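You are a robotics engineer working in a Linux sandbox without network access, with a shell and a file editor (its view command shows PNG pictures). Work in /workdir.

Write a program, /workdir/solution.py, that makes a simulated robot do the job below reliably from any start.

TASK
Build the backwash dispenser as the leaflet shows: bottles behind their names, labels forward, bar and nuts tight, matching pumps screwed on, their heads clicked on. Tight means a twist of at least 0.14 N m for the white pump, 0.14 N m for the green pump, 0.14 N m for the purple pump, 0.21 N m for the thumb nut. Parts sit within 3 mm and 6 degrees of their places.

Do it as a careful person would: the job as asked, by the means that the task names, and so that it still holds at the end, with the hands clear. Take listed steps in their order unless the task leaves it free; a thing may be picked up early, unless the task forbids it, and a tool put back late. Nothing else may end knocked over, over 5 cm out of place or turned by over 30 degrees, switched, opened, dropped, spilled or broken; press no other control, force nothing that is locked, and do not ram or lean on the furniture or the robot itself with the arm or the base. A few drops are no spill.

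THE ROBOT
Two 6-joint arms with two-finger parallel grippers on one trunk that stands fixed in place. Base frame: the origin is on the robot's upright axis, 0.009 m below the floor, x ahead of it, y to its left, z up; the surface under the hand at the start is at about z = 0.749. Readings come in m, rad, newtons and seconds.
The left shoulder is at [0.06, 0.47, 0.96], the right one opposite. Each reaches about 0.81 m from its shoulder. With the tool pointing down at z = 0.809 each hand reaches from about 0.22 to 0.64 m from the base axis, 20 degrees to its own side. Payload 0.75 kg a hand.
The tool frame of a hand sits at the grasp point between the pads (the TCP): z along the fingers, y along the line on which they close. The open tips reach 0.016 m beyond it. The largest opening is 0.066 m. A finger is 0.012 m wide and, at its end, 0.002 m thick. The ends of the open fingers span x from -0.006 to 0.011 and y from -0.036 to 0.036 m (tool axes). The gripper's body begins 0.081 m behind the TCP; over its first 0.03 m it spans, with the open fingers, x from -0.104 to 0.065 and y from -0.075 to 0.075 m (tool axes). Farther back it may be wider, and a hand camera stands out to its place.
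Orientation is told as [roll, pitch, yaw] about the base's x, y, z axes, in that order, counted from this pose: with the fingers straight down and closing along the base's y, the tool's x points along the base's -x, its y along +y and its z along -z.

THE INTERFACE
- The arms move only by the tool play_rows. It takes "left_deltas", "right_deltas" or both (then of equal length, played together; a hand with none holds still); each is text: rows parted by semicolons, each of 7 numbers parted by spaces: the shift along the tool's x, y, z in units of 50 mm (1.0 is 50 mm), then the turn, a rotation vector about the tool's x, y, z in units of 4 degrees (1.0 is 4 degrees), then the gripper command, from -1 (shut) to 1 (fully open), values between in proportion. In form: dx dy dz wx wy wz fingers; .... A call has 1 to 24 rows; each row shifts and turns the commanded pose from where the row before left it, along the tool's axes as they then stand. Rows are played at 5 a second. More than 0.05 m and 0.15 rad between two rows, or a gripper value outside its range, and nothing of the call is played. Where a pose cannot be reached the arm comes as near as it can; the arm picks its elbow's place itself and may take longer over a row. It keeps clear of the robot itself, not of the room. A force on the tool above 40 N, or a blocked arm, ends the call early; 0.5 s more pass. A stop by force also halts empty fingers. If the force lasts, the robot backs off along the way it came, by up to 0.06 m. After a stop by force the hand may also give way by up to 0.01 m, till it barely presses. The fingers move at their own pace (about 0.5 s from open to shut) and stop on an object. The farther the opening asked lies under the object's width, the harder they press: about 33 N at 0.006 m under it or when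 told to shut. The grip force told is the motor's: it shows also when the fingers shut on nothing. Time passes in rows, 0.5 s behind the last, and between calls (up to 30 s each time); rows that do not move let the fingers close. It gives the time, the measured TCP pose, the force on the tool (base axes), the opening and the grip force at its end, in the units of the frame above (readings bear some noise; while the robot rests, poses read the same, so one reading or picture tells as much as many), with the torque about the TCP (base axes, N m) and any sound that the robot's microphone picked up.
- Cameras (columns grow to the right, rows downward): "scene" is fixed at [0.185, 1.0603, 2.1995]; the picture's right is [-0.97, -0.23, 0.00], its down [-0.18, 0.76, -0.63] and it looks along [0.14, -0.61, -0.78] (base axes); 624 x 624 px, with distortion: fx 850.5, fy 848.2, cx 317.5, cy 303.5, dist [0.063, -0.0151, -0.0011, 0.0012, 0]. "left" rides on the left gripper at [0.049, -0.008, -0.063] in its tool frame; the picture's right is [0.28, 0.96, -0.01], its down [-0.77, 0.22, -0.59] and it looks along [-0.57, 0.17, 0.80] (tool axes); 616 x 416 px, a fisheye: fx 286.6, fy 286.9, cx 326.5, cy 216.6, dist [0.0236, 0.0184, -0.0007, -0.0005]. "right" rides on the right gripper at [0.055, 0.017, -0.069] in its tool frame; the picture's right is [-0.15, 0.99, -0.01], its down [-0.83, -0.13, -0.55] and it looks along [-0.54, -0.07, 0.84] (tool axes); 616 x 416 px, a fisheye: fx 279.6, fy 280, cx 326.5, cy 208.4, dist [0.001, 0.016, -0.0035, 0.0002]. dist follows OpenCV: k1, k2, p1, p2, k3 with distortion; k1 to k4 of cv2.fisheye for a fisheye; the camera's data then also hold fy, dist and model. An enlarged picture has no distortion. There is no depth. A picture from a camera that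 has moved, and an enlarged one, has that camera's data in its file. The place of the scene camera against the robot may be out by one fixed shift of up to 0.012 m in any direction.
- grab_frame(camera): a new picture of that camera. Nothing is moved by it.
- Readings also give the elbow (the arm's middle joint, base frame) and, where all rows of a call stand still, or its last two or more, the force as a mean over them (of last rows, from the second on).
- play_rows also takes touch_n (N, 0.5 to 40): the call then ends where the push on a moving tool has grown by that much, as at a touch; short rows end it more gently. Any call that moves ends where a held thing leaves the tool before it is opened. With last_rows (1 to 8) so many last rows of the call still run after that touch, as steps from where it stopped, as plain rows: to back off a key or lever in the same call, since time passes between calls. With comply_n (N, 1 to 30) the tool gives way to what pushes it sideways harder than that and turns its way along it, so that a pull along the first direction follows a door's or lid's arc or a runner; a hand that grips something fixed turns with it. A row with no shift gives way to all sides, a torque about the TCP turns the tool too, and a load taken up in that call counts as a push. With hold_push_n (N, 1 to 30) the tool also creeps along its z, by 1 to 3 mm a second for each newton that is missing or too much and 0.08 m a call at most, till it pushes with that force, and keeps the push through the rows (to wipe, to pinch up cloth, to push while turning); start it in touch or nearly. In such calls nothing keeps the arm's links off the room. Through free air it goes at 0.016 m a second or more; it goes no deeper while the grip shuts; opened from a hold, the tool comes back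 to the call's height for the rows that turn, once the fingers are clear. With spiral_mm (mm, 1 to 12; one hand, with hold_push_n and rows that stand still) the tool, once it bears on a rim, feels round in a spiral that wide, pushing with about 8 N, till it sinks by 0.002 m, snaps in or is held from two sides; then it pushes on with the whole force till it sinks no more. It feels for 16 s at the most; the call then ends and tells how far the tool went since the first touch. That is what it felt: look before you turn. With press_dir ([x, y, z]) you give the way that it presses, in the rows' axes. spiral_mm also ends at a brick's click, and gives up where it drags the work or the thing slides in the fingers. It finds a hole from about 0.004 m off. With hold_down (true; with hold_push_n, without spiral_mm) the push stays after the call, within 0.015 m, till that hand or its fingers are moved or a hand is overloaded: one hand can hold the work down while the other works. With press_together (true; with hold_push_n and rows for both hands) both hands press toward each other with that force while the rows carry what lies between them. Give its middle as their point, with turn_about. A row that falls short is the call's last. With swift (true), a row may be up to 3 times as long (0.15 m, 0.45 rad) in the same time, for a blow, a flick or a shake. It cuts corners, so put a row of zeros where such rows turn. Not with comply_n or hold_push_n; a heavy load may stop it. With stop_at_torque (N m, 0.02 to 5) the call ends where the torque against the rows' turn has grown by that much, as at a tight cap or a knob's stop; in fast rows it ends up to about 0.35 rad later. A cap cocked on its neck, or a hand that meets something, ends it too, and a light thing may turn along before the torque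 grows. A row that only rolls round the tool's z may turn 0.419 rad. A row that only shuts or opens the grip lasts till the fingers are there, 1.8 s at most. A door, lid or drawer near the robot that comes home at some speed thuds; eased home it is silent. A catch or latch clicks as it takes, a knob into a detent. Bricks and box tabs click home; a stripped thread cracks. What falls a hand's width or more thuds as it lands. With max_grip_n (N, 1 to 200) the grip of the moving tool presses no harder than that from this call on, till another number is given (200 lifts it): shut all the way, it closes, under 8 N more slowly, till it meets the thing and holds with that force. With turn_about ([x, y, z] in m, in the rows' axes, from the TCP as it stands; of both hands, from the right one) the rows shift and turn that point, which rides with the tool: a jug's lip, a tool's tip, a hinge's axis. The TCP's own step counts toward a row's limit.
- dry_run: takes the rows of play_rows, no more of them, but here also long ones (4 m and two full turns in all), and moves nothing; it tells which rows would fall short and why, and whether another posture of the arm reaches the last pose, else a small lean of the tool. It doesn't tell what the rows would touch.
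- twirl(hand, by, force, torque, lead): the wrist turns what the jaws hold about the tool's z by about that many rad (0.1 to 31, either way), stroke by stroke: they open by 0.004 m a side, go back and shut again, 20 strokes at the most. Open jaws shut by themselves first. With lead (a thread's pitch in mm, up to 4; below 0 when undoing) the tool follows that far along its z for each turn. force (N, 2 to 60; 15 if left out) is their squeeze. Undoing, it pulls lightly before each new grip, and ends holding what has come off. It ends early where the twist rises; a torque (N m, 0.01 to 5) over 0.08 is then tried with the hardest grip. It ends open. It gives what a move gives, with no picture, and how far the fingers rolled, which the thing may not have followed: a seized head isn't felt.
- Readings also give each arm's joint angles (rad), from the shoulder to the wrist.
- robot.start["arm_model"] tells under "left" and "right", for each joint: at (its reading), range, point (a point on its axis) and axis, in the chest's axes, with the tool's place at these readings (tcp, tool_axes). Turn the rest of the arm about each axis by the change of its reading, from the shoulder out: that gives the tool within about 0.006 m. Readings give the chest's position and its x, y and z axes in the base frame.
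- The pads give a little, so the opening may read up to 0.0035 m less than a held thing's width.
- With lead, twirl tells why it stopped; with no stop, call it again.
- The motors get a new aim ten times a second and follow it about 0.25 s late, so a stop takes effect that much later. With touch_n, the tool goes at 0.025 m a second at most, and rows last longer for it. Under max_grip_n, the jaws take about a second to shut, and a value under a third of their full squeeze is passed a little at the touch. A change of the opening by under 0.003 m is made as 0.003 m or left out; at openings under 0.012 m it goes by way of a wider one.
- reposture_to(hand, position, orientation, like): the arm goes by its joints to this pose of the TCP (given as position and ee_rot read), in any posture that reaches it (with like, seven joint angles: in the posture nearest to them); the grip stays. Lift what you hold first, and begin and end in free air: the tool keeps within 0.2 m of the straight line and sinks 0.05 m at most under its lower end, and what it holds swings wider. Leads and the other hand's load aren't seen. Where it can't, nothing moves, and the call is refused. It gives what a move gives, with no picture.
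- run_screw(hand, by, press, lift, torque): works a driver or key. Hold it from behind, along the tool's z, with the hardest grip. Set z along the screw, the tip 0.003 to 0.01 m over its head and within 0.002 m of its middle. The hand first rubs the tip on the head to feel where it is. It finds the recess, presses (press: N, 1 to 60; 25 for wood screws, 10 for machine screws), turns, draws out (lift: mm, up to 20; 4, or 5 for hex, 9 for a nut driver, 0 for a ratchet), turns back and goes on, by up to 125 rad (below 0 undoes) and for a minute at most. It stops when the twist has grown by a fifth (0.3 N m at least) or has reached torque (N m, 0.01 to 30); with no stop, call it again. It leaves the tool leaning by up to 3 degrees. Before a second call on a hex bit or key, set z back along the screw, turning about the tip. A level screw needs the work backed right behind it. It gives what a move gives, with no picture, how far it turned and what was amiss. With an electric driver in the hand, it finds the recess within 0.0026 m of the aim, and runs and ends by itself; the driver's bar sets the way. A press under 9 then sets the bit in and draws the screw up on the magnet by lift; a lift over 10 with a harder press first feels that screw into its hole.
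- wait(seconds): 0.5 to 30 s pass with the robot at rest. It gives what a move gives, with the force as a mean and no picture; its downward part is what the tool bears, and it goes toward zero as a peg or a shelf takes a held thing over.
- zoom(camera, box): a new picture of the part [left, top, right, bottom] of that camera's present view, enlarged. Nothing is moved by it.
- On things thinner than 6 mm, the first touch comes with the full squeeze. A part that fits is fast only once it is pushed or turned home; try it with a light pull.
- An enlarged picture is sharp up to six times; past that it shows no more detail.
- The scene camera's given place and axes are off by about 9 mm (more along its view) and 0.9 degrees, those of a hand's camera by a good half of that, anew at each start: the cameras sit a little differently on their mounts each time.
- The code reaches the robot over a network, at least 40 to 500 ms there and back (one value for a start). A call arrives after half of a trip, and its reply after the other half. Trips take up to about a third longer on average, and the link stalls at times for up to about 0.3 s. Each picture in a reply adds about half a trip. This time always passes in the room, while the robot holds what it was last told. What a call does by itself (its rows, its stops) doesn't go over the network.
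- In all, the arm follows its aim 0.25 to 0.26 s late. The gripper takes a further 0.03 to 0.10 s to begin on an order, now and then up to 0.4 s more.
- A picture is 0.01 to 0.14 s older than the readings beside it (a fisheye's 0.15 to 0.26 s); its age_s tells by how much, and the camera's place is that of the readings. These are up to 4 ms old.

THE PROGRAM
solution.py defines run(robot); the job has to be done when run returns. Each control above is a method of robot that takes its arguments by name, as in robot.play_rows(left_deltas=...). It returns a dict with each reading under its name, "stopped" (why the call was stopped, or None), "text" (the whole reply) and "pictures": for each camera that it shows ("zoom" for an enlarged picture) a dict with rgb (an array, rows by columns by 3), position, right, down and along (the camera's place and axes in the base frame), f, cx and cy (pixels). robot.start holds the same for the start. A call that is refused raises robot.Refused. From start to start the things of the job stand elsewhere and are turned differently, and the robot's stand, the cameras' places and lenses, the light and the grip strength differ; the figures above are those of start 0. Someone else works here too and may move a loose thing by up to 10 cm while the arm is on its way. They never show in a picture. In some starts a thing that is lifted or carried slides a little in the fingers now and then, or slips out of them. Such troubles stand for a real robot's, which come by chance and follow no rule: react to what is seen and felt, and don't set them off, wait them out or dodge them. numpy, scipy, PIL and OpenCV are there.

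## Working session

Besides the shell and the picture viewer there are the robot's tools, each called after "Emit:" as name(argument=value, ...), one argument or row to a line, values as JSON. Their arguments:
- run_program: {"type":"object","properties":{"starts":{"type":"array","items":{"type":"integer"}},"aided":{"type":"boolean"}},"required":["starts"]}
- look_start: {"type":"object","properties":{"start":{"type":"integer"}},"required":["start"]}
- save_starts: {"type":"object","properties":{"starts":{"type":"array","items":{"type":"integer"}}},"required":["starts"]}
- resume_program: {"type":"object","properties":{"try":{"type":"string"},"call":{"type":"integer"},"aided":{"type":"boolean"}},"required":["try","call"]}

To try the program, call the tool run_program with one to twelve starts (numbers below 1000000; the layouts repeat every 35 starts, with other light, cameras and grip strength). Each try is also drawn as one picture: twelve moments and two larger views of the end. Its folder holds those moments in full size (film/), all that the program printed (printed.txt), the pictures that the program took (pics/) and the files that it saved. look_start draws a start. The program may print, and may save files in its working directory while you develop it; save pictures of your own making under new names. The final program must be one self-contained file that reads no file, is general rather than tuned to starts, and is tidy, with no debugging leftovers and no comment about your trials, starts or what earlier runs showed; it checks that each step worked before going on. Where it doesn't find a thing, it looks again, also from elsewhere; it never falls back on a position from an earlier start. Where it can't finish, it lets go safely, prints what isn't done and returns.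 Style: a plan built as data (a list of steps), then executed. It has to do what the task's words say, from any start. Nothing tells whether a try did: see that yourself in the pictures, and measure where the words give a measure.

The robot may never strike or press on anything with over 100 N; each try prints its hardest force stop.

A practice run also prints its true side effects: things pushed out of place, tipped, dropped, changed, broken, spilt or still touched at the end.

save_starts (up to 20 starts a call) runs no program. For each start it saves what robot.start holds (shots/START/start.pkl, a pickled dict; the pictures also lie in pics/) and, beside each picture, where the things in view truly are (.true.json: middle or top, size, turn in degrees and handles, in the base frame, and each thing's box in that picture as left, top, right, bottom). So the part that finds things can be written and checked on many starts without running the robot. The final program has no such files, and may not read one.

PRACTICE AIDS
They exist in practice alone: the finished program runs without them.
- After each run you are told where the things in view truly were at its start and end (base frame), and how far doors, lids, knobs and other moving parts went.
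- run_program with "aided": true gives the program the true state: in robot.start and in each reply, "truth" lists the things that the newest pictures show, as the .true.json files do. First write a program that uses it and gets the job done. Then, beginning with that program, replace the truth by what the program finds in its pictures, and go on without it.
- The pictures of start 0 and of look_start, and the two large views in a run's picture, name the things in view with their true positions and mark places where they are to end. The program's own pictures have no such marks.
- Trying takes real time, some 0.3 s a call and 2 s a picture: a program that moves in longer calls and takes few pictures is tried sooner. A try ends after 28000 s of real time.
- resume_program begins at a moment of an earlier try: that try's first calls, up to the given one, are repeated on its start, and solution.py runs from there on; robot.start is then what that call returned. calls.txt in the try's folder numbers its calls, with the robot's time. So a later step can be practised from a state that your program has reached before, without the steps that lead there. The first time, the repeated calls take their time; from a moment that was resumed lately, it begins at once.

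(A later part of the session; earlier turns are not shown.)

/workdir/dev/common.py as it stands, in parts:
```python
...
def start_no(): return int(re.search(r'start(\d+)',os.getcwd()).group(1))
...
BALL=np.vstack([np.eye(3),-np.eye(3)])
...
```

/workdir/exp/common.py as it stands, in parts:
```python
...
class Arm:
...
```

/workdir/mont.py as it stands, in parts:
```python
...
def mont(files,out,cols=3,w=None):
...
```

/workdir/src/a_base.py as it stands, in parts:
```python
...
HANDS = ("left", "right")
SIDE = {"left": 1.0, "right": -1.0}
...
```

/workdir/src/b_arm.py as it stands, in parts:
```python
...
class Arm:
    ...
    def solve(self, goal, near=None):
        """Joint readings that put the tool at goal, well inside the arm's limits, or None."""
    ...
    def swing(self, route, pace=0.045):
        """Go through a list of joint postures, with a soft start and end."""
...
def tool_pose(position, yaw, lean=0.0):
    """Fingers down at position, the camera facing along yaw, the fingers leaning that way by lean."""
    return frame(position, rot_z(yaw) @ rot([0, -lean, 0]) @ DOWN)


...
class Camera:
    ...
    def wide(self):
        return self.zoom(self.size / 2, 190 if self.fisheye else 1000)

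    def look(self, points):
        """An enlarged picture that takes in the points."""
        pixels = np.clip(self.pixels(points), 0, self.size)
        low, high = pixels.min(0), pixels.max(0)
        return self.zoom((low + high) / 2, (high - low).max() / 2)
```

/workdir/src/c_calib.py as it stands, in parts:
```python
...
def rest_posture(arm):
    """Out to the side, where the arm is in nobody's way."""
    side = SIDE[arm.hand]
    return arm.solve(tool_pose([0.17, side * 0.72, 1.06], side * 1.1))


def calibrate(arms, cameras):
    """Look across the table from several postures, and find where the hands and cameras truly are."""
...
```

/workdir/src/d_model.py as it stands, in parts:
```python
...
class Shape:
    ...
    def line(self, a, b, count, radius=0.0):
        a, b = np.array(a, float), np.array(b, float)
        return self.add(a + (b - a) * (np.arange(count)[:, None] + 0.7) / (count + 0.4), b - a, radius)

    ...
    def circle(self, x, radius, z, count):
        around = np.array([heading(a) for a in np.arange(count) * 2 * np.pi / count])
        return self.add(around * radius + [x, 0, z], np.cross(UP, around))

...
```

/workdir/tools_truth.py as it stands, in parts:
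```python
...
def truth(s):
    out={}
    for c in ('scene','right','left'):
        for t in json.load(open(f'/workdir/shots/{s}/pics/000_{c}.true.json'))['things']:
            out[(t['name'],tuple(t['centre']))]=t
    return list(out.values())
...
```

```bash
cd /workdir; cat src/c_calib.py src/d_model.py; cat dev/common.py; cat /tmp/n.py; cat exp/shapefit.py
```

```text
# ---------------------------------------------------------------- calibration

def feature_tracks(views):
    """Points seen in several views: the view, track number and pixel of each sighting."""
    sift, matcher = cv2.SIFT_create(1100, contrastThreshold=0.02, enable_precise_upscale=True), cv2.BFMatcher()
    pixels, marks = [], []
    for view in views:
        grey = cv2.cvtColor(view.rgb, cv2.COLOR_RGB2GRAY)
        grey = cv2.convertScaleAbs(grey, alpha=230 / max(np.percentile(grey, 97), 40))
        keys, descriptors = sift.detectAndCompute(grey, None)
        pixels.append(np.array([key.pt for key in keys]).reshape(-1, 2))
        marks.append(descriptors)
    first = np.cumsum([0] + [len(p) for p in pixels])
    links = [np.zeros((0, 2), int)]
    for i, a in enumerate(views):
        for j, b in enumerate(views[:i]):
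            if min(len(pixels[i]), len(pixels[j])) < 20 or norm(a.eye - b.eye) < 0.01:
                continue
            pairs = np.array([(m.queryIdx, m.trainIdx) for m, other in matcher.knnMatch(marks[i], marks[j], 2)
                              if m.distance < 0.72 * other.distance], int).reshape(-1, 2)
            pairs = pairs[norm(pixels[i][pairs[:, 0]] - pixels[j][pairs[:, 1]]) > 4]  # not the fingers
            across = np.cross(a.rays(pixels[i][pairs[:, 0]]), b.rays(pixels[j][pairs[:, 1]]))
            pairs = pairs[np.abs(across @ unit(a.eye - b.eye)) < 0.25]
            if len(pairs) < 16:
                continue
            _, good = cv2.findEssentialMat((pixels[i][pairs[:, 0]] - a.centre) / a.f,
                                           (pixels[j][pairs[:, 1]] - b.centre) / b.f,
                                           np.eye(3), cv2.RANSAC, 0.999, 0.8 / min(a.f, b.f))
            if good is not None and good.sum() >= 14:
                links.append(pairs[good.ravel() > 0] + [first[i], first[j]])
    links = np.vstack(links)
    graph = sparse.coo_matrix((np.ones(len(links)), links.T), (first[-1], first[-1]))
    return np.repeat(np.arange(len(views)), np.diff(first)), connected_components(graph, False)[1], np.vstack(pixels)


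def summed(index, values, count):
    total = np.zeros((count,) + values.shape[1:])
    np.add.at(total, index, values)
    return total


def error_effect(view):
    """How the errors of a view's arm or camera shift and turn that view."""
    arm = view.camera.arm
    if not arm:
        return np.eye(6)
    _, points, axes = arm.chain.links(view.q + arm.errors[:6])
    joints = np.vstack([np.cross(axes, view.eye - points).T, axes.T])
    foot = np.eye(6)
    foot[:3, 3:] = -skew(view.eye - points[0])
    return np.hstack([joints, np.kron(np.eye(2), view.tool[:3, :3]), foot[:, :5]])


def adjust_bundle(views):
    """Set the errors of the arms and cameras so that all views agree.

    Gives the points seen, the count of good sightings in each view and their median error in pixels.
    """
    seen_in, track, pixel = feature_tracks(views)
    owners = list(dict.fromkeys(view.camera.arm or view.camera for view in views))
    first = np.cumsum([0] + [len(owner.errors) for owner in owners])
    count = len(views)
    spread = np.concatenate([owner.ERROR_SPREAD for owner in owners] + [[0.00015] * 3 + [0.0005] * 3] * count)
    state = np.concatenate([owner.errors for owner in owners] + [np.zeros(6 * count)])
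    focal, centre = np.array([v.f for v in views]), np.array([v.centre for v in views])
    keep, points = np.ones(len(track), bool), None
    for scale in (20, 8, 3, 1.2, 0.6, 0.4):
        keep &= np.bincount(track, keep)[track] >= 3
        if keep.sum() < 200:
            raise Failed("the cameras see too little in common")
        seen_in, pixel = seen_in[keep], pixel[keep]
        kept, track = np.unique(track[keep], return_inverse=True)
        xy = (pixel - centre[seen_in]) / focal[seen_in, None]
        points = None if points is None else points[kept]
        for _ in range(4):
            poses = np.array([nudged(v.pose, j) for v, j in zip(views, state[first[-1]:].reshape(-1, 6))])[seen_in]
            eye, axes = poses[:, :3, 3], poses[:, :3, :3]
            if points is None:
                rays = unit(np.einsum("nij,nj->ni", axes, np.c_[xy, np.ones(len(xy))]))
                off_ray = np.eye(3) * 1.002 - rays[:, :, None] * rays[:, None]
                pull = summed(track, off_ray @ (eye + 0.4 * rays)[..., None], len(kept))
                points = np.linalg.solve(summed(track, off_ray, len(kept)), pull)[..., 0]
            reach = points[track] - eye
            local = np.einsum("nji,nj->ni", axes, reach)
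            depth = np.maximum(local[:, 2:], 0.05)
            error = (local[:, :2] / depth - xy) * focal[seen_in, None]
            weight = 1 / (0.7 * np.hypot(scale, norm(error)))
            by_local = np.concatenate([np.broadcast_to(np.eye(2), (len(xy), 2, 2)), -xy[..., None]], 2)
            by_point = (by_local * (focal[seen_in] * weight / depth[:, 0])[:, None, None]) @ axes.transpose(0, 2, 1)
            by_view = np.concatenate([-by_point, by_point @ skew(reach)], 2)
            point_t, view_t = by_point.transpose(0, 2, 1), by_view.transpose(0, 2, 1)
            residual = (error * weight[:, None])[..., None]
            point_cov = np.linalg.inv(summed(track, point_t @ by_point, len(kept)) + 30 * np.eye(3))
            point_slope = summed(track, point_t @ residual, len(kept))
            blocks, shape = (track, np.searchsorted(seen_in, np.arange(count + 1))), (6 * count, 3 * len(kept))
            mixed = sparse.bsr_matrix((view_t @ by_point, *blocks), shape)
            reduced = sparse.bsr_matrix((view_t @ by_point @ point_cov[track], *blocks), shape)
            normal = sparse.block_diag(list(summed(seen_in, view_t @ by_view, count))) - reduced @ mixed.T
            slope = summed(seen_in, view_t @ residual, count).ravel() - reduced @ point_slope.ravel()
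            effect = np.hstack([np.zeros((6 * count, first[-1])), np.eye(6 * count)])
            for i, view in enumerate(views):
                k = owners.index(view.camera.arm or view.camera)
                effect[6 * i:6 * i + 6, first[k]:first[k + 1]] = error_effect(view)
            effect *= spread
            step = -np.linalg.solve(effect.T @ (normal @ effect) + np.eye(len(state)), effect.T @ slope + state / spread)
            state = state + step * spread
            points = points - (point_cov @ (point_slope + (mixed.T @ (effect @ step)).reshape(-1, 3, 1)))[..., 0]
            for k, owner in enumerate(owners):
                owner.errors = state[first[k]:first[k + 1]]
            for view in views:
                view.place()
        keep = norm(error) < 3 * scale
    return points[np.bincount(track, keep) >= 4], np.bincount(seen_in, keep, count), np.median(norm(error))


# ahead, to the arm's own side, height, lean, roll about the camera's axis
CALIBRATION_STOPS = [(0.36, 0.36, 1.06, 0.25, 0.0), (0.47, 0.30, 1.00, 0.15, -0.85), (0.50, 0.14, 1.04, 0.55, -1.0),
                     (0.44, 0.10, 0.98, 0.0, 0.0), (0.44, 0.0, 0.98, 0.55, 0.0), (0.33, 0.05, 0.98, 0.15, 0.85),
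                     (0.47, 0.16, 1.08, 0.4, 1.1), (0.47, 0.27, 1.02, 0.8, 0.3)]
TABLE_AHEAD = np.array([0.72, 0.0, 0.85])


def rest_posture(arm):
    """Out to the side, where the arm is in nobody's way."""
    side = SIDE[arm.hand]
    return arm.solve(tool_pose([0.17, side * 0.72, 1.06], side * 1.1))


def calibrate(arms, cameras):
    """Look across the table from several postures, and find where the hands and cameras truly are."""
    views = []
    arms["right"].swing([rest_posture(arms["right"])])
    for hand, arm in arms.items():
        for ahead, aside, height, lean, roll in CALIBRATION_STOPS:
            place = np.array([ahead, SIDE[hand] * aside, height])
            pose = tool_pose(place, bearing(TABLE_AHEAD - place), lean)
            posture = arm.solve(pose @ frame(axes=rot(np.array([-0.57, 0, 0.82]) * roll * SIDE[hand])))
            if posture is not None and arm.swing([posture]):
                views.append(cameras[hand].wide())
        arm.swing([rest_posture(arm)])
    views.append(cameras["scene"].wide())
    points, sightings, error = adjust_bundle(views)
    middle = np.median(points, axis=0)
    views.append(cameras["scene"].look(points[norm(points - middle) < 0.22]))
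    return adjust_bundle(views), views


# ---------------------------------------------------------------- shapes and edge fitting

class Shape:
    """The edges and solids of a thing at its nominal size, in its own frame. Built from millimetres."""

    def __init__(self):
        self.points, self.tangents, self.radii = np.zeros((0, 3)), np.zeros((0, 3)), np.zeros(0)
        self.boxes, self.rods = [], []

    def add(self, points, tangents, radius=0.0):
        self.points = np.vstack([self.points, points / 1000])
        self.tangents = np.vstack([self.tangents, np.broadcast_to(unit(tangents), points.shape)])
        self.radii = np.append(self.radii, np.full(len(points), radius / 1000))
        return self

    def line(self, a, b, count, radius=0.0):
        a, b = np.array(a, float), np.array(b, float)
        return self.add(a + (b - a) * (np.arange(count)[:, None] + 0.7) / (count + 0.4), b - a, radius)

    def rectangle(self, x, half_x, half_y, z, spacing, corner=0.0):
        for side in (-1, 1):
            self.line([x - half_x + corner, side * half_y, z], [x + half_x - corner, side * half_y, z],
                      round(2 * half_x / spacing))
            self.line([x + side * half_x, corner - half_y, z], [x + side * half_x, half_y - corner, z],
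                      round(2 * half_y / spacing))
        return self

    def circle(self, x, radius, z, count):
        around = np.array([heading(a) for a in np.arange(count) * 2 * np.pi / count])
        return self.add(around * radius + [x, 0, z], np.cross(UP, around))

    def box(self, low, high):
        self.boxes.append((np.array(low) / 1000, np.array(high) / 1000))
        return self

    def rod(self, x, radius, bottom, top, count=0):
        """An upright cylinder, with count points on each side of its outline."""
        self.rods.append(np.array([x, radius, bottom, top]) / 1000)
        return self.line([x, 0, bottom], [x, 0, top], count, radius).line([x, 0, bottom], [x, 0, top], count, -radius)

    def edges(self, eye):
        towards = (eye - self.points) * [1, 1, 0]
        sine = np.minimum(np.abs(self.radii) / np.maximum(norm(towards), 1e-6), 1)[:, None]
        towards = unit(towards)
        return self.points + np.abs(self.radii[:, None]) * sine * towards \
            + self.radii[:, None] * np.sqrt(1 - sine ** 2) * np.cross(UP, towards)

    def hides(self, points, eye, grow):
        """Which points have one of the solids, grown by grow, between them and eye."""
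        way = eye - points
        way[np.abs(way) < 1e-9] = 1e-9
        hidden = np.zeros(len(points), bool)
        for low, high in self.boxes:
            a, b = (low - grow - points) / way, (high + grow - points) / way
            hidden |= np.maximum(np.minimum(a, b).max(1), 0) < np.minimum(np.maximum(a, b).min(1), 1)
        flat = np.sum(way[:, :2] ** 2, 1)
        for x, radius, bottom, top in self.rods:
            off = points[:, :2] - [x, 0]
            nearest = -np.sum(off * way[:, :2], 1) / flat
            half = np.sqrt(np.maximum(nearest ** 2 - (np.sum(off ** 2, 1) - (radius + grow) ** 2) / flat, 0))
            a, b = (bottom - grow - points[:, 2]) / way[:, 2], (top + grow - points[:, 2]) / way[:, 2]
            hidden |= np.maximum(np.maximum(nearest - half, np.minimum(a, b)), 0) \
                < np.minimum(np.minimum(nearest + half, np.maximum(a, b)), 1)
        return hidden

    def distance(self, points):
        """How far each point is from the nearest solid."""
        outside = [np.maximum(low - points, points - high) for low, high in self.boxes]
        outside += [np.stack([norm(points[:, :2] - [x, 0]) - radius, bottom - points[:, 2], points[:, 2] - top], 1)
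                    for x, radius, bottom, top in self.rods]
        return np.min([norm(np.maximum(d, 0)) for d in outside], axis=0)


def sample(image, pixels):
    pixels = np.asarray(pixels, np.float32)
    flat = pixels.reshape(len(pixels), -1, 2)
    values = cv2.remap(image, flat, None, cv2.INTER_LINEAR, borderMode=cv2.BORDER_REPLICATE)
    return values.reshape(pixels.shape[:-1] + image.shape[2:])


def log_image(rgb, blur=0.8):
    return np.log(cv2.GaussianBlur(rgb.astype(np.float32), (0, 0), blur) + 20)


def edge_profiles(image, pixels, normals, reach):
    """The strength of the edge across each normal, at whole pixels from -reach to reach."""
    offsets = np.arange(-reach - 1, reach + 2)
    along = normals[:, ::-1] * [1, -1]
    grid = pixels[:, None, None] + normals[:, None, None] * offsets[:, None, None] \
        + along[:, None, None] * np.array([-1.5, 0, 1.5])[:, None]
    profile = sample(image, grid).mean(2)
    return norm(profile[:, 2:] - profile[:, :-2]) / 2


def nearest_edges(image, pixels, normals, reach):
    """How far along each normal the likeliest edge lies, and how clear it is (0 to 1)."""
    strength = edge_profiles(image, pixels, normals, reach + 1)
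    before, middle, after = strength[:, :-2], strength[:, 1:-1], strength[:, 2:]
    offsets = np.arange(-reach, reach + 1)
    merit = np.sqrt(middle) * ((middle >= before) & (middle > after)) * np.exp(-(offsets / (reach + 1)) ** 2)
    at = np.arange(len(pixels)), merit.argmax(1)
    fine = 0.5 * (after[at] - before[at]) / np.maximum(2 * middle[at] - before[at] - after[at], 1e-6)
    clear = middle[at] ** 2 / (middle[at] ** 2 + 0.035 ** 2) * (merit[at] > 0)
    return offsets[at[1]] + np.clip(fine, -0.5, 0.5), clear


import pickle,os,re,time
np.set_printoptions(precision=1,suppress=True,linewidth=200)
def start_no(): return int(re.search(r'start(\d+)',os.getcwd()).group(1))
def setup(robot):
    for c in HANDS+('scene',):
        if c not in robot.start['pictures']: robot.start['pictures'][c]=robot.grab_frame(camera=c)['pictures'][c]
    arms={h:Arm(robot,h) for h in HANDS}; cams={h:Camera(robot,h,arms.get(h)) for h in HANDS+('scene',)}
    f='/workdir/cache/cal%d.pkl'%start_no()
    if os.path.exists(f):
        E=pickle.load(open(f,'rb'))
        for h in HANDS: arms[h].errors=E[h]; arms[h].told_mount=E[h+'m']
        cams['scene'].errors=E['scene']
        if robot.start['t']<.5:
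            for h in ('right','left'): arms[h].swing([rest_posture(arms[h])])
    else:
        (P,c,e),views=calibrate(arms,cams); print('calib',c,e)
        pickle.dump({h:arms[h].errors for h in HANDS}|{h+'m':arms[h].told_mount for h in HANDS}|{'scene':cams['scene'].errors},open(f,'wb'))
    return arms,cams
TR={}
def truth(robot,cam='scene'):
    T=robot.grab_frame(camera=cam)['truth']; T=T['things'] if isinstance(T,dict) else T
    seen=set()
    for t in T:
        n=t['name']
        if n in seen: n+='2'
        seen.add(n); TR[n]=t
    return TR
def show(robot,*names,cam='scene'):
    T=truth(robot,cam)
    for n in names: t=T[n]; print('   T',n,t['centre'],t['yaw'],t['tilt'],t['foot_top_z'])
def rep(a,tag=''):
    r=a.reply; txt=r['text']
    print(tag,'t%.0f'%r['t'],a.pose[:3,3]*1e3,'F',a.force,'M',np.array(r[a.hand+'_wrist_torque'])*100,'w%.1f'%(a.width*1e3),'g',r[a.hand+'_grasp_force'],r['stopped'],r.get('sound',''))
def tpose(t):
    return frame(t['centre'][:2]+[t['foot_top_z'][0]],rot_z(np.radians(t['yaw'])))
def least_lean(a,p,yaw,up=.05):
    for lean in np.arange(0,1.1,.03):
        G=tool_pose(p,yaw,lean)
        if a.solve(shifted(G,UP*up+.008*heading(a.outward(p)))) is not None: return lean
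def goto(a,G,h=1.0):
    def high(P):
        for back in np.arange(0,.3,.01):
            Q=shifted(P,-back*heading(a.outward(P[:3,3]))); Q[2,3]=max(h,Q[2,3]); q=a.solve(Q)
            if q is not None: return q
    return a.swing([high(a.pose),high(G),a.solve(G)])
OUT=[]
def keep(n,v,**k): OUT.append((n,dict(rgb=v.rgb,f=v.f,centre=v.centre,pose=v.pose,tool=getattr(v,'tool',None),opening=getattr(v,'opening',0),**k))); return v
BALL=np.vstack([np.eye(3),-np.eye(3)])
def best_grip(a,A,Bs,h,yaws=np.arange(0,6.28,.05),up=(.04,.05)):
    """grip pose in the thing's frame"""
    for lean in np.arange(0,1,.05):
        c=[]
        for B in Bs:
          for y in yaws:
            g=tool_pose([0,0,h],y,lean)@frame([-.003,0,-.008])
            qs=[a.solve(shifted(P@g,UP*u+.008*heading(a.outward(P[:3,3])))) for P,u in zip((A,B),up)]
            if all(q is not None for q in qs): c.append((sum(q[5]**2 for q in qs),y,g,B))
        if c: c=min(c,key=lambda c:c[0]); print('lean %.2f yaw %.2f'%(lean,c[1])); return c[2:]
def pick(a,G,w=.05,up=.04):
    a.fingers=2*w/.066-1
    goto(a,shifted(G,UP*up),1.0); a.settle(shifted(G,UP*.025),.0015,.004); a.line(G,pace=.01); ok=a.settle(G,.001,.0015); rep(a,'at %s'%ok); a.set_opening(0); rep(a,'grip'); a.line(shifted(G,UP*up),pace=.01); rep(a,'up')
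def held(robot,a,n): 
    t=truth(robot,a.hand)[n]; print('   held',t['centre'],t['yaw'],t['tilt'],apply(inverse(a.pose),t['centre'])*1e3)
def funnel(a,G,hs=(.03,.02,.013,.008,.005,.003,.0015,0),v=True):
    out=[]
    for h in hs:
        a.line(shifted(G,UP*h),pace=.008); e=gap(shifted(G,UP*h),a.pose)*1e3; out.append('%.1f/%.1f/%.0f'%(norm(e[:2]),e[2],norm(e[3:])))
    if v: print('   funnel',*out)
def txt(r): return ' | '.join(l for l in r['text'].split('\n') if not re.match(r'(left|right)[_ ]|chest|t:',l))
def funnel(a,G,hs=(.03,.02,.013,.008,.005,.0025,0),v=True):
    out=[]; last=a.pose
    for h in hs:
        N=shifted(G,UP*h); e=gap(a.pose,last); k=1 if norm(e[:3])>.004 else .5
        a.line(nudged(N,-e*(1-k)),pace=.008); last=N; e=gap(N,a.pose)*1e3; out.append('%.1f/%.1f/%.0f'%(norm(e[:2]),e[2],norm(e[3:])))
    if v: print('   funnel',*out)
exec(open('exp/shapefit.py').read())
out,P,E,T=pickle.load(open('runs/008_start7/geo.pkl','rb')); V=[mkview(v) for n,v in out]; s=1.0225
def base(p):
    S=Shape().rectangle(0,p['hx'],p['hy'],p['top'],6.1).box([-p['hx'],-p['hy'],0],[p['hx'],p['hy'],p['top']]).rectangle(0,p['px'],p['py'],p['pt'],10.1)
    for k in(-1,0,1): S.rectangle(k*p['pitch'],p['pk'],p['pk'],p['top'],5)
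    for k in(-1,1): S.rod(k*p['post'],p['pr'],p['pt'],p['ph'],10).rod(k*p['post'],p['sr'],p['ph'],p['sh'],5).circle(k*p['post'],p['pr']-.3,p['ph'],14).circle(k*p['post'],p['sr']-.3,p['sh'],8)
    return S
def bottle(p):
    S=Shape().box([-25,-25,0],[25,25,p['sh']]).rectangle(0,p['h'],p['h'],p['sh'],5.2,5).rectangle(0,p['h'],p['h'],1,5.2,5).rod(0,p['nr'],p['nb'],p['top'],6).circle(0,p['ri'],p['top'],30).circle(0,p['ro'],p['top'],30)
    for a in(-1,1):
        for b in(-1,1):
            for r in(-4,4): S.line([a*(p['w']-4),b*(p['w']-4),3],[a*(p['w']-4),b*(p['w']-4),p['sh']-3],8,r)
    return S
def pump(p):
    return Shape().rod(0,p['r'],0,p['h'],6).circle(0,p['r'],0,30).circle(0,p['rt'],p['h'],30).rod(0,p['r2'],p['h'],p['h2'],4).circle(0,p['r2'],p['h2'],20).rod(0,p['r3'],p['h2'],p['h3'],4).circle(0,p['r3']-.3,p['h3'],14).circle(0,p['r3'],p['h2'],14)
def head(p):
    S=Shape().rod(0,p['r'],p['h0'],p['h']).circle(0,p['r'],p['h']-1,36).rod(0,p['r2'],0,p['h0'],5).circle(0,p['r2'],0,30)
    for a in(-1,1): S.line([14,a*p['w'],p['sz']],[29,a*p['w'],p['sz']],8)
    return S
def nut(p): return Shape().rod(0,p['r'],0,p['h'],4).circle(0,p['rt'],p['h'],30).circle(0,p['r'],0.5,30).circle(0,p['ri'],p['h'],14)
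ims=[]
p=dict(x=420,y=29,z=736,yaw=-90,hx=110,hy=35,top=32,px=155,py=42,pt=8,pitch=68,pk=27.5,post=134,pr=7,ph=103,sr=3,sh=121)
vs=[V[i] for i in(0,1,2,3,5,6,9,10,11,27,28,29,31,32,33,35,36)]; fit(base,p,[k for k in p if k!='z'],vs,s); ims+=draw(base,p,[V[5],V[29]],s)
p=dict(x=386,y=329,z=736,yaw=-81,h=25.5,w=26,sh=90,nr=12,nb=96,top=118,ri=10,ro=12); fit(bottle,p,[k for k in p if k!='z'],V[12:15],s); ims+=draw(bottle,p,[V[13]],s)
p=dict(x=463,y=-324,z=838,yaw=0,r=16,rt=15.5,h=18,r2=6.5,h2=26,r3=3.5,h3=35); fit(pump,p,list(p),V[38:42],s,(25,18,12,8,5,3)); ims+=draw(pump,p,[V[40]],s)
p=dict(x=245-10.5,y=-303-3.4,z=736,yaw=18,r=12.5,h0=15,h=21,r2=10,w=3,sz=17)
for i in(46,):
    print(V[i].on_level(np.array([[260,460],[340,130]]),.757))
c=V[46].on_level(np.array([[260,460],[345,130]]),.757); p.update(x=c[0,0]*1e3,y=c[0,1]*1e3,yaw=np.degrees(bearing(c[1]-c[0])))
fit(head,p,[k for k in p if k!='z'],V[46:49],s,(25,18,12,8,5,3)); ims+=draw(head,p,[V[48]],s)
p=dict(x=327,y=-268,z=736,yaw=0,r=13.5,rt=13,h=14,ri=3); fit(nut,p,[k for k in p if k!='z'],V[49:52],s); ims+=draw(nut,p,[V[50]],s)
mont(ims,'v/a.png',3)
exec(''.join(open(f'/workdir/src/{n}.py').read() for n in('a_base','b_arm','c_calib','d_model')))
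import pickle,sys; sys.path.insert(0,'/workdir')
from mont import mont
np.set_printoptions(precision=2,suppress=True,linewidth=200)
def mkview(d):
    v=View.__new__(View); v.__dict__.update(d); v.eye=v.pose[:3,3]; v.L=log_image(v.rgb); return v
def geom(fn,p,v,s):
    sh=fn(p); T=frame(np.array([p['x'],p['y'],p['z']])/1000,rot_z(np.radians(p['yaw']))); eye=apply(inverse(T),v.eye)/s
    P=sh.edges(eye); a=v.project(apply(T,P*s)); t=unit(v.project(apply(T,(P+sh.tangents*1e-4)*s))-a)
    return a,t[:,::-1]*[1,-1],~sh.hides(P,eye,-.0006)&v.inside(a)
def fit(fn,p,free,views,s,reaches=(14,10,7,5,3,3,2)):
    for reach in reaches:
        A=[];B=[]
        for v in views:
            a,n,ok=geom(fn,p,v,s); d,c=nearest_edges(v.L,a,n,reach); w=np.sqrt(c*ok/(1+(d/reach*3)**2))
            A.append(np.array([((geom(fn,p|{k:p[k]+1e-4},v,s)[0]-a)*n).sum(1)/1e-4*w for k in free]).T);B.append(d*w)
        A=np.vstack(A);B=np.concatenate(B); x=np.linalg.solve(A.T@A+np.eye(len(free)),A.T@B)
        for k,d in zip(free,x): p[k]+=d
    print({k:round(float(x),2) for k,x in p.items()}); return p
def draw(fn,p,views,s):
    ims=[]
    for v in views:
        im=(255*(v.rgb[...,::-1]/255.)**.75).astype(np.uint8).copy(); a,n,ok=geom(fn,p,v,s)
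        for x in a[ok]: cv2.circle(im,tuple((x*16).astype(int)),20,(0,0,255),-1,cv2.LINE_AA,4)
        ims.append(im)
    return ims
```

View /workdir/start0/pics/000_scene.png

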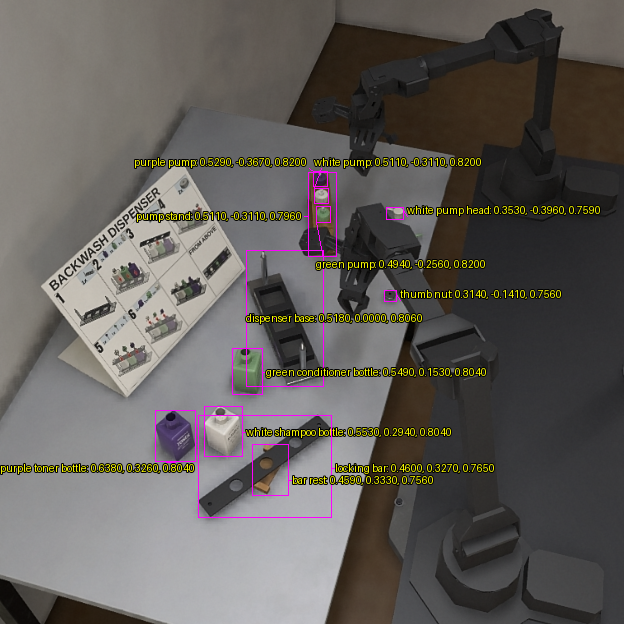

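```bash
cd /workdir; cat mont.py tools_truth.py build.sh; ls shots/0 shots/0/pics cache runs; python3 -c "
import json
d=json.load(open('shots/0/pics/000_scene.true.json')) if __import__('os').path.exists('shots/0/pics/000_scene.true.json') else None
print(json.dumps(d)[:3500])"; cat /tmp/g.py
```

```text
import sys,cv2,numpy as np
def mont(files,out,cols=3,w=None):
    ims=[cv2.imread(f) if isinstance(f,str) else f for f in files]
    if w: ims=[cv2.resize(i,(w,int(i.shape[0]*w/i.shape[1])),interpolation=cv2.INTER_AREA) for i in ims]
    H=max(i.shape[0] for i in ims);W=max(i.shape[1] for i in ims)
    rows=(len(ims)+cols-1)//cols
    M=np.zeros((rows*H,cols*W,3),np.uint8)
    for k,i in enumerate(ims):
        y,x=(k//cols)*H,(k%cols)*W
        M[y:y+i.shape[0],x:x+i.shape[1]]=i
        if isinstance(files[k],str):
            cv2.putText(M,'/'.join(files[k].split('/')[-3:]).replace('/pics','')[-34:],(x+4,y+14),0,0.45,(0,255,255),1)
    cv2.imwrite(out,M)
if __name__=='__main__':
    out,cols,w=sys.argv[1],int(sys.argv[2]),int(sys.argv[3])
    mont(sys.argv[4:],out,cols,w or None)
import json,glob
def truth(s):
    out={}
    for c in ('scene','right','left'):
        for t in json.load(open(f'/workdir/shots/{s}/pics/000_{c}.true.json'))['things']:
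            out[(t['name'],tuple(t['centre']))]=t
    return list(out.values())
if __name__=='__main__':
    import collections
    by=collections.defaultdict(list)
    for s in range(35):
        for t in truth(s): by[t['name']].append((s,t))
    for n in ['dispenser base','locking bar','pump stand','white shampoo bottle']:
        print(n)
        for s,t in by[n]: print(s,t['centre'],t['size'],t['yaw'],t['tilt'],t['foot_top_z'])
    print(by.keys())
    import numpy as np
    for n,l in by.items():
        c=np.array([t['centre'] for s,t in l]); z=np.array([t['size'] for s,t in l])
        print(n,len(l),c.min(0),c.max(0),z.min(0),z.max(0),set(t['tilt'] for s,t in l))
#!/bin/bash
# usage: build.sh [dev files...]
cd /workdir; cat src/[a-z]_*.py "$@" > solution.py; python3 -m py_compile solution.py && wc -l solution.py
cache:
cal7.pkl

runs:
003_start0
004_start0
005_start0
005_start12
005_start29
006_start0
007_start0
007_start29
008_start7
009_start7
010_start7
011_start7
012_start7
013_start7
014_start7
015_start7
016_start7
017_start7
018_start7
019_start7
020_start7
021_start7
022_start7
023_start0
023_start12
023_start7
024_start7
025_start7
026_start3
026_start7
027_start3
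027_start7
028_start7
029_start3
029_start7

shots/0:
pics
start.pkl

shots/0/pics:
000_left.json
000_left.png
000_left.true.json
000_right.json
000_right.png
000_right.true.json
000_scene.json
000_scene.png
000_scene.true.json
{"time_s": 0.0, "things": [{"name": "dispenser base", "centre": [0.518, 0.0, 0.806], "size": [0.29, 0.079, 0.113], "yaw": 124.0, "tilt": 0, "foot_top_z": [0.749, 0.863], "box": [246, 250, 323, 386]}, {"name": "white shampoo bottle", "centre": [0.553, 0.294, 0.804], "size": [0.049, 0.049, 0.111], "yaw": -109.0, "tilt": 0, "foot_top_z": [0.749, 0.86], "box": [204, 406, 242, 456]}, {"name": "green conditioner bottle", "centre": [0.549, 0.153, 0.804], "size": [0.049, 0.049, 0.111], "yaw": -88.0, "tilt": 0, "foot_top_z": [0.749, 0.86], "box": [232, 348, 262, 394]}, {"name": "purple toner bottle", "centre": [0.638, 0.326, 0.804], "size": [0.049, 0.049, 0.111], "yaw": -117.0, "tilt": 0, "foot_top_z": [0.749, 0.86], "box": [155, 410, 195, 461]}, {"name": "locking bar", "centre": [0.46, 0.327, 0.765], "size": [0.285, 0.039, 0.006], "yaw": 54.0, "tilt": 0, "foot_top_z": [0.762, 0.768], "box": [198, 415, 331, 517]}, {"name": "white pump", "centre": [0.511, -0.311, 0.82], "size": [0.03, 0.03, 0.112], "yaw": -93.0, "tilt": 0, "foot_top_z": [0.764, 0.876], "box": [314, 188, 328, 203]}, {"name": "white pump head", "centre": [0.353, -0.396, 0.759], "size": [0.023, 0.044, 0.02], "yaw": 76.0, "tilt": 0, "foot_top_z": [0.749, 0.769], "box": [386, 207, 403, 219]}, {"name": "green pump", "centre": [0.494, -0.256, 0.82], "size": [0.03, 0.03, 0.112], "yaw": -64.0, "tilt": 0, "foot_top_z": [0.764, 0.876], "box": [316, 206, 330, 222]}, {"name": "green pump head", "centre": [0.293, -0.324, 0.759], "size": [0.023, 0.044, 0.02], "yaw": -60.0, "tilt": 0, "foot_top_z": [0.749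, 0.769]}, {"name": "purple pump", "centre": [0.529, -0.367, 0.82], "size": [0.03, 0.03, 0.112], "yaw": -136.0, "tilt": 0, "foot_top_z": [0.764, 0.876], "box": [313, 171, 327, 186]}, {"name": "purple pump head", "centre": [0.4, -0.267, 0.759], "size": [0.023, 0.044, 0.02], "yaw": 116.0, "tilt": 0, "foot_top_z": [0.749, 0.769]}, {"name": "thumb nut", "centre": [0.314, -0.141, 0.756], "size": [0.025, 0.025, 0.013], "yaw": -51.0, "tilt": 0, "foot_top_z": [0.749, 0.762], "box": [384, 290, 396, 301]}, {"name": "thumb nut", "centre": [0.299, -0.248, 0.756], "size": [0.025, 0.025, 0.013], "yaw": 93.0, "tilt": 0, "foot_top_z": [0.749, 0.762]}, {"name": "pump stand", "centre": [0.511, -0.311, 0.796], "size": [0.178, 0.056, 0.094], "yaw": -73.0, "tilt": 0, "foot_top_z": [0.749, 0.843], "box": [308, 172, 336, 256]}, {"name": "bar rest", "centre": [0.459, 0.333, 0.756], "size": [0.087, 0.052, 0.013], "yaw": -104.0, "tilt": 0, "foot_top_z": [0.749, 0.762], "box": [252, 444, 288, 495]}]}
exec(open('exp/shapefit.py').read())
out=pickle.load(open(sys.argv[1]+'/geo.pkl','rb')); print([n for n,d in out])
idx=eval(sys.argv[2]) if len(sys.argv)>2 else range(len(out))
mont([(255*(out[i][1]['rgb'][...,::-1]/255.)**.8).astype(np.uint8) for i in idx],'v/a.png',int(sys.argv[3]) if len(sys.argv)>3 else 4,int(sys.argv[4]) if len(sys.argv)>4 else 400)
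```

```bash
cd /workdir; cat > exp/layouts.py <<'EOF'
import sys; sys.path.insert(0,'/workdir')
from tools_truth import truth
import numpy as np,cv2
from mont import mont
ims=[]
K=270
def px(p): return (int((0.55-p[1])*K),int((0.85-p[0])*K))
for s in range(35):
    im=np.full((int(.8*K),int(1.1*K),3),235,np.uint8)
    for y in(.47,-.47):
        cv2.circle(im,px((.06,y)),int(.56*K),(200,200,160),1)
    for t in sorted(truth(s),key=lambda t:t['foot_top_z'][1]):
        n=t['name'];c=np.array(t['centre'][:2]);a=np.radians(t['yaw']);R=np.array([[np.cos(a),-np.sin(a)],[np.sin(a),np.cos(a)]]);h=np.array(t['size'][:2])/2
        col=(0,160,0) if 'green' in n else (160,0,160) if 'purple' in n else (255,160,100) if 'white' in n else (0,120,200) if 'stand' in n or 'rest' in n else (110,110,110) if 'bar' in n else (0,0,0)
        cv2.fillPoly(im,[np.array([px(c+R@(h*k)) for k in[(1,1),(1,-1),(-1,-1),(-1,1)]])],col)
        if 'base' in n or 'bottle' in n: cv2.line(im,px(c),px(c+R@[0,-h[1]-.02]),(0,0,255),1)
    cv2.putText(im,str(s),(3,14),0,.5,(0,0,0)); im[-1]=0; im[:,-1]=0
    ims.append(im)
mont(ims,'v/a.png',6)
EOF
python3 exp/layouts.py
```

```text
(no output)
```

View /workdir/v/a.png

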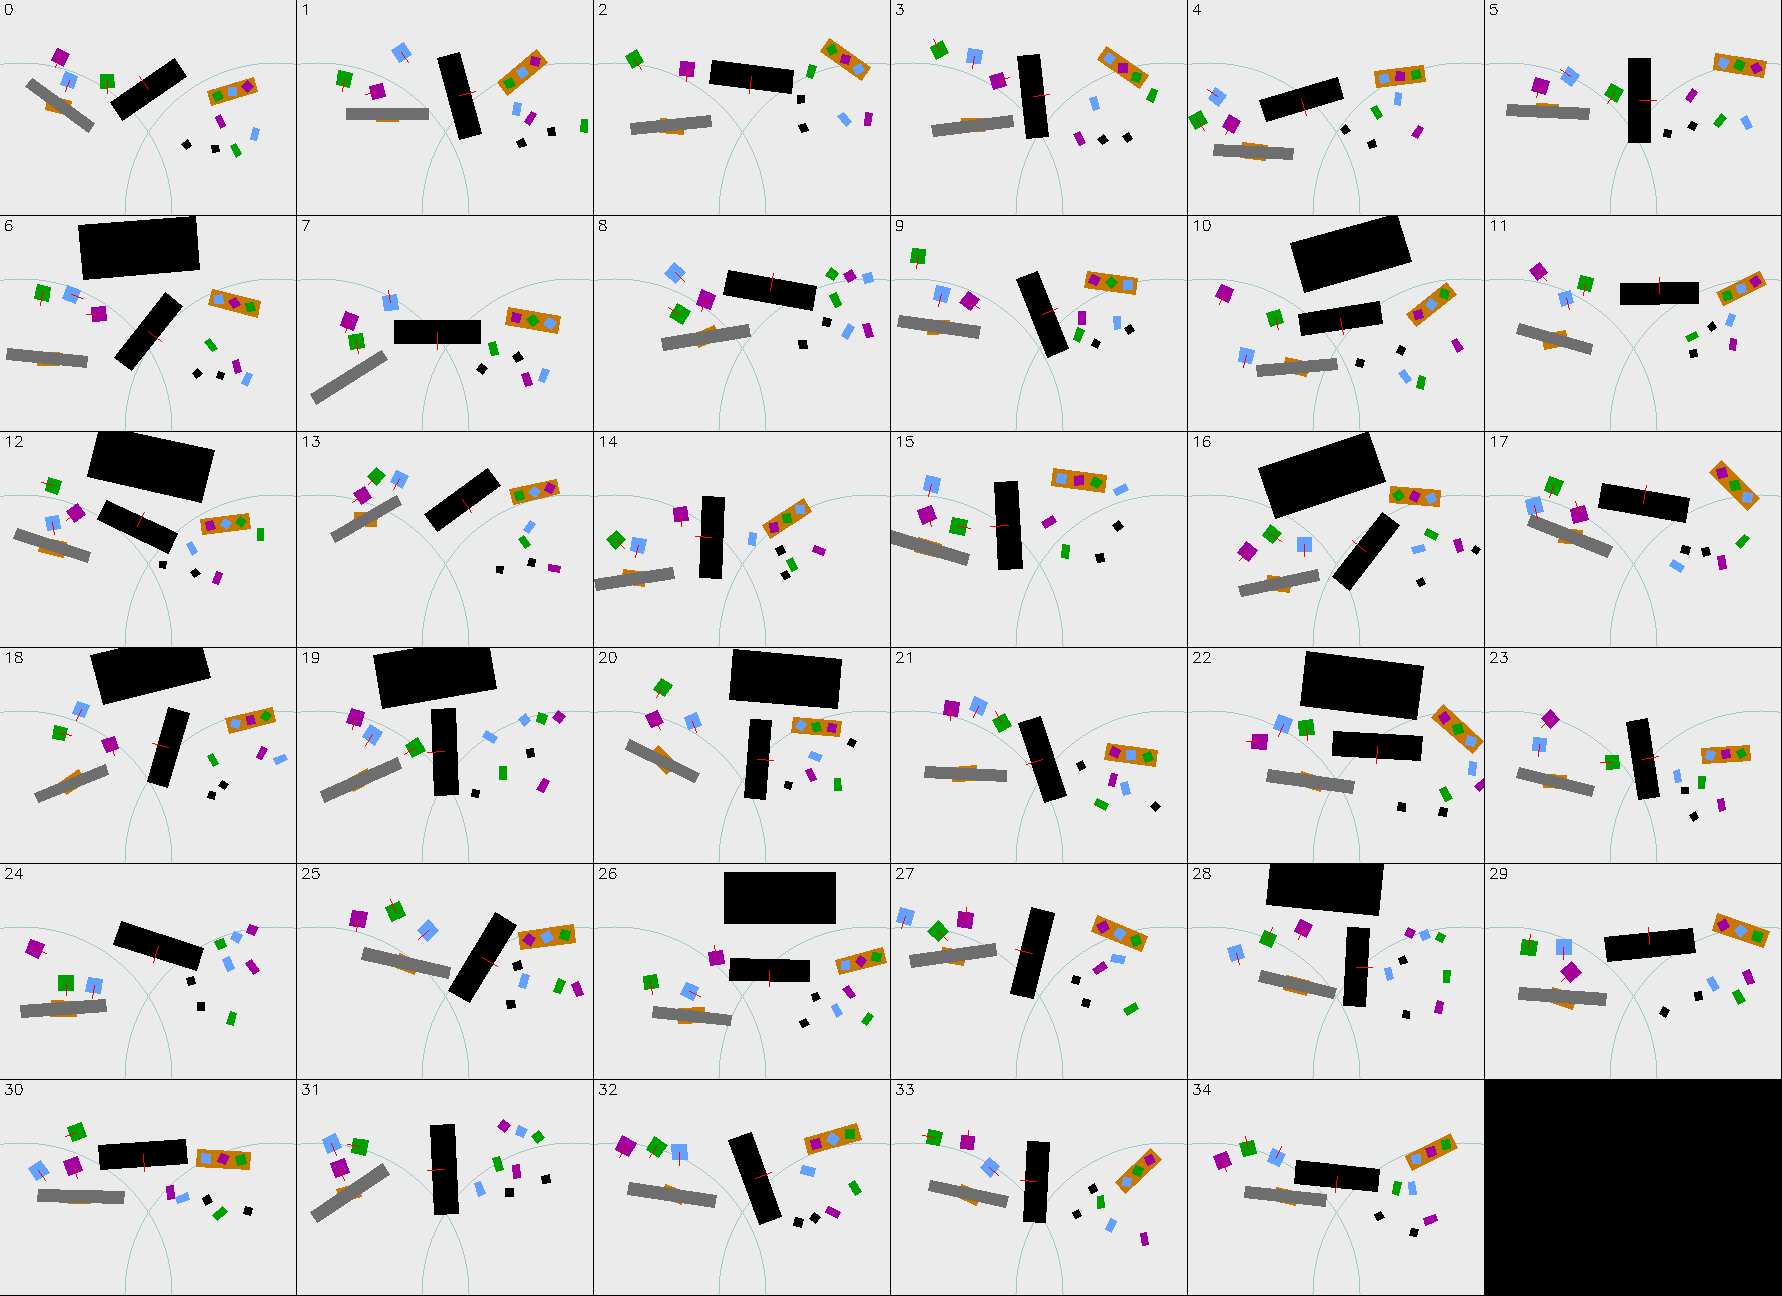

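```bash
cd /workdir; df -h . | tail -1; du -sh runs; cat > dev/survey.py <<'EOF'
SURVEY_STOPS=[(0.30,0.45,-0.15),(0.52,0.44,0.1),(0.47,0.18,0.1),(0.31,0.12,-0.15)]
def run(robot):
    arms={h:Arm(robot,h) for h in HANDS}; cams={h:Camera(robot,h,arms.get(h)) for h in HANDS+('scene',)}
    t0=time.process_time()
    (P,c,e),views=calibrate(arms,cams); t1=time.process_time()
    n=len(views); T={}
    def tr(cam):
        x=robot.grab_frame(camera=cam)['truth']; x=x['things'] if isinstance(x,dict) else x
        for t in x: T[(t['name'],tuple(t['centre']))]=t
    tr('scene')
    for x in(.34,.56):
        for y in(-.33,0,.33):
            views.append(cams['scene'].look(np.array([x,y,.78])+BALL*[.17,.2,.05]))
    for h,a in arms.items():
        for x,y,l in SURVEY_STOPS:
            q=a.solve(tool_pose([x,SIDE[h]*y,1.03],0,l))
            if q is None: print('no',h,x,y); continue
            a.swing([q]); views.append(cams[h].wide())
            if y>.44: tr(h)
        a.swing([rest_posture(a)])
    D=dict(P=P,n=n,truth=list(T.values()),errors={h:arms[h].errors for h in HANDS},views=[dict(name=v.camera.name,jpg=cv2.imencode('.jpg',v.rgb,[1,96,cv2.IMWRITE_JPEG_SAMPLING_FACTOR,cv2.IMWRITE_JPEG_SAMPLING_FACTOR_444])[1],f=v.f,centre=v.centre,pose=v.pose,tool=getattr(v,'tool',None),opening=getattr(v,'opening',0)) for v in views])
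    pickle.dump(D,open('/workdir/cache/survey%d.pkl'%(start_no()%35),'wb'))
    pickle.dump({h:arms[h].errors for h in HANDS}|{h+'m':arms[h].told_mount for h in HANDS}|{'scene':cams['scene'].errors},open('/workdir/cache/cal%d.pkl'%start_no(),'wb'))
    print('e%.2f'%e,'min',c.min(),'scene',c[-2:],len(T),'cpu%.0f'%(t1-t0))
EOF
./build.sh dev/common.py dev/survey.py
```

```text
/dev/vda        252G  2.2G   80G   3% /
664M	runs
767 solution.py
```

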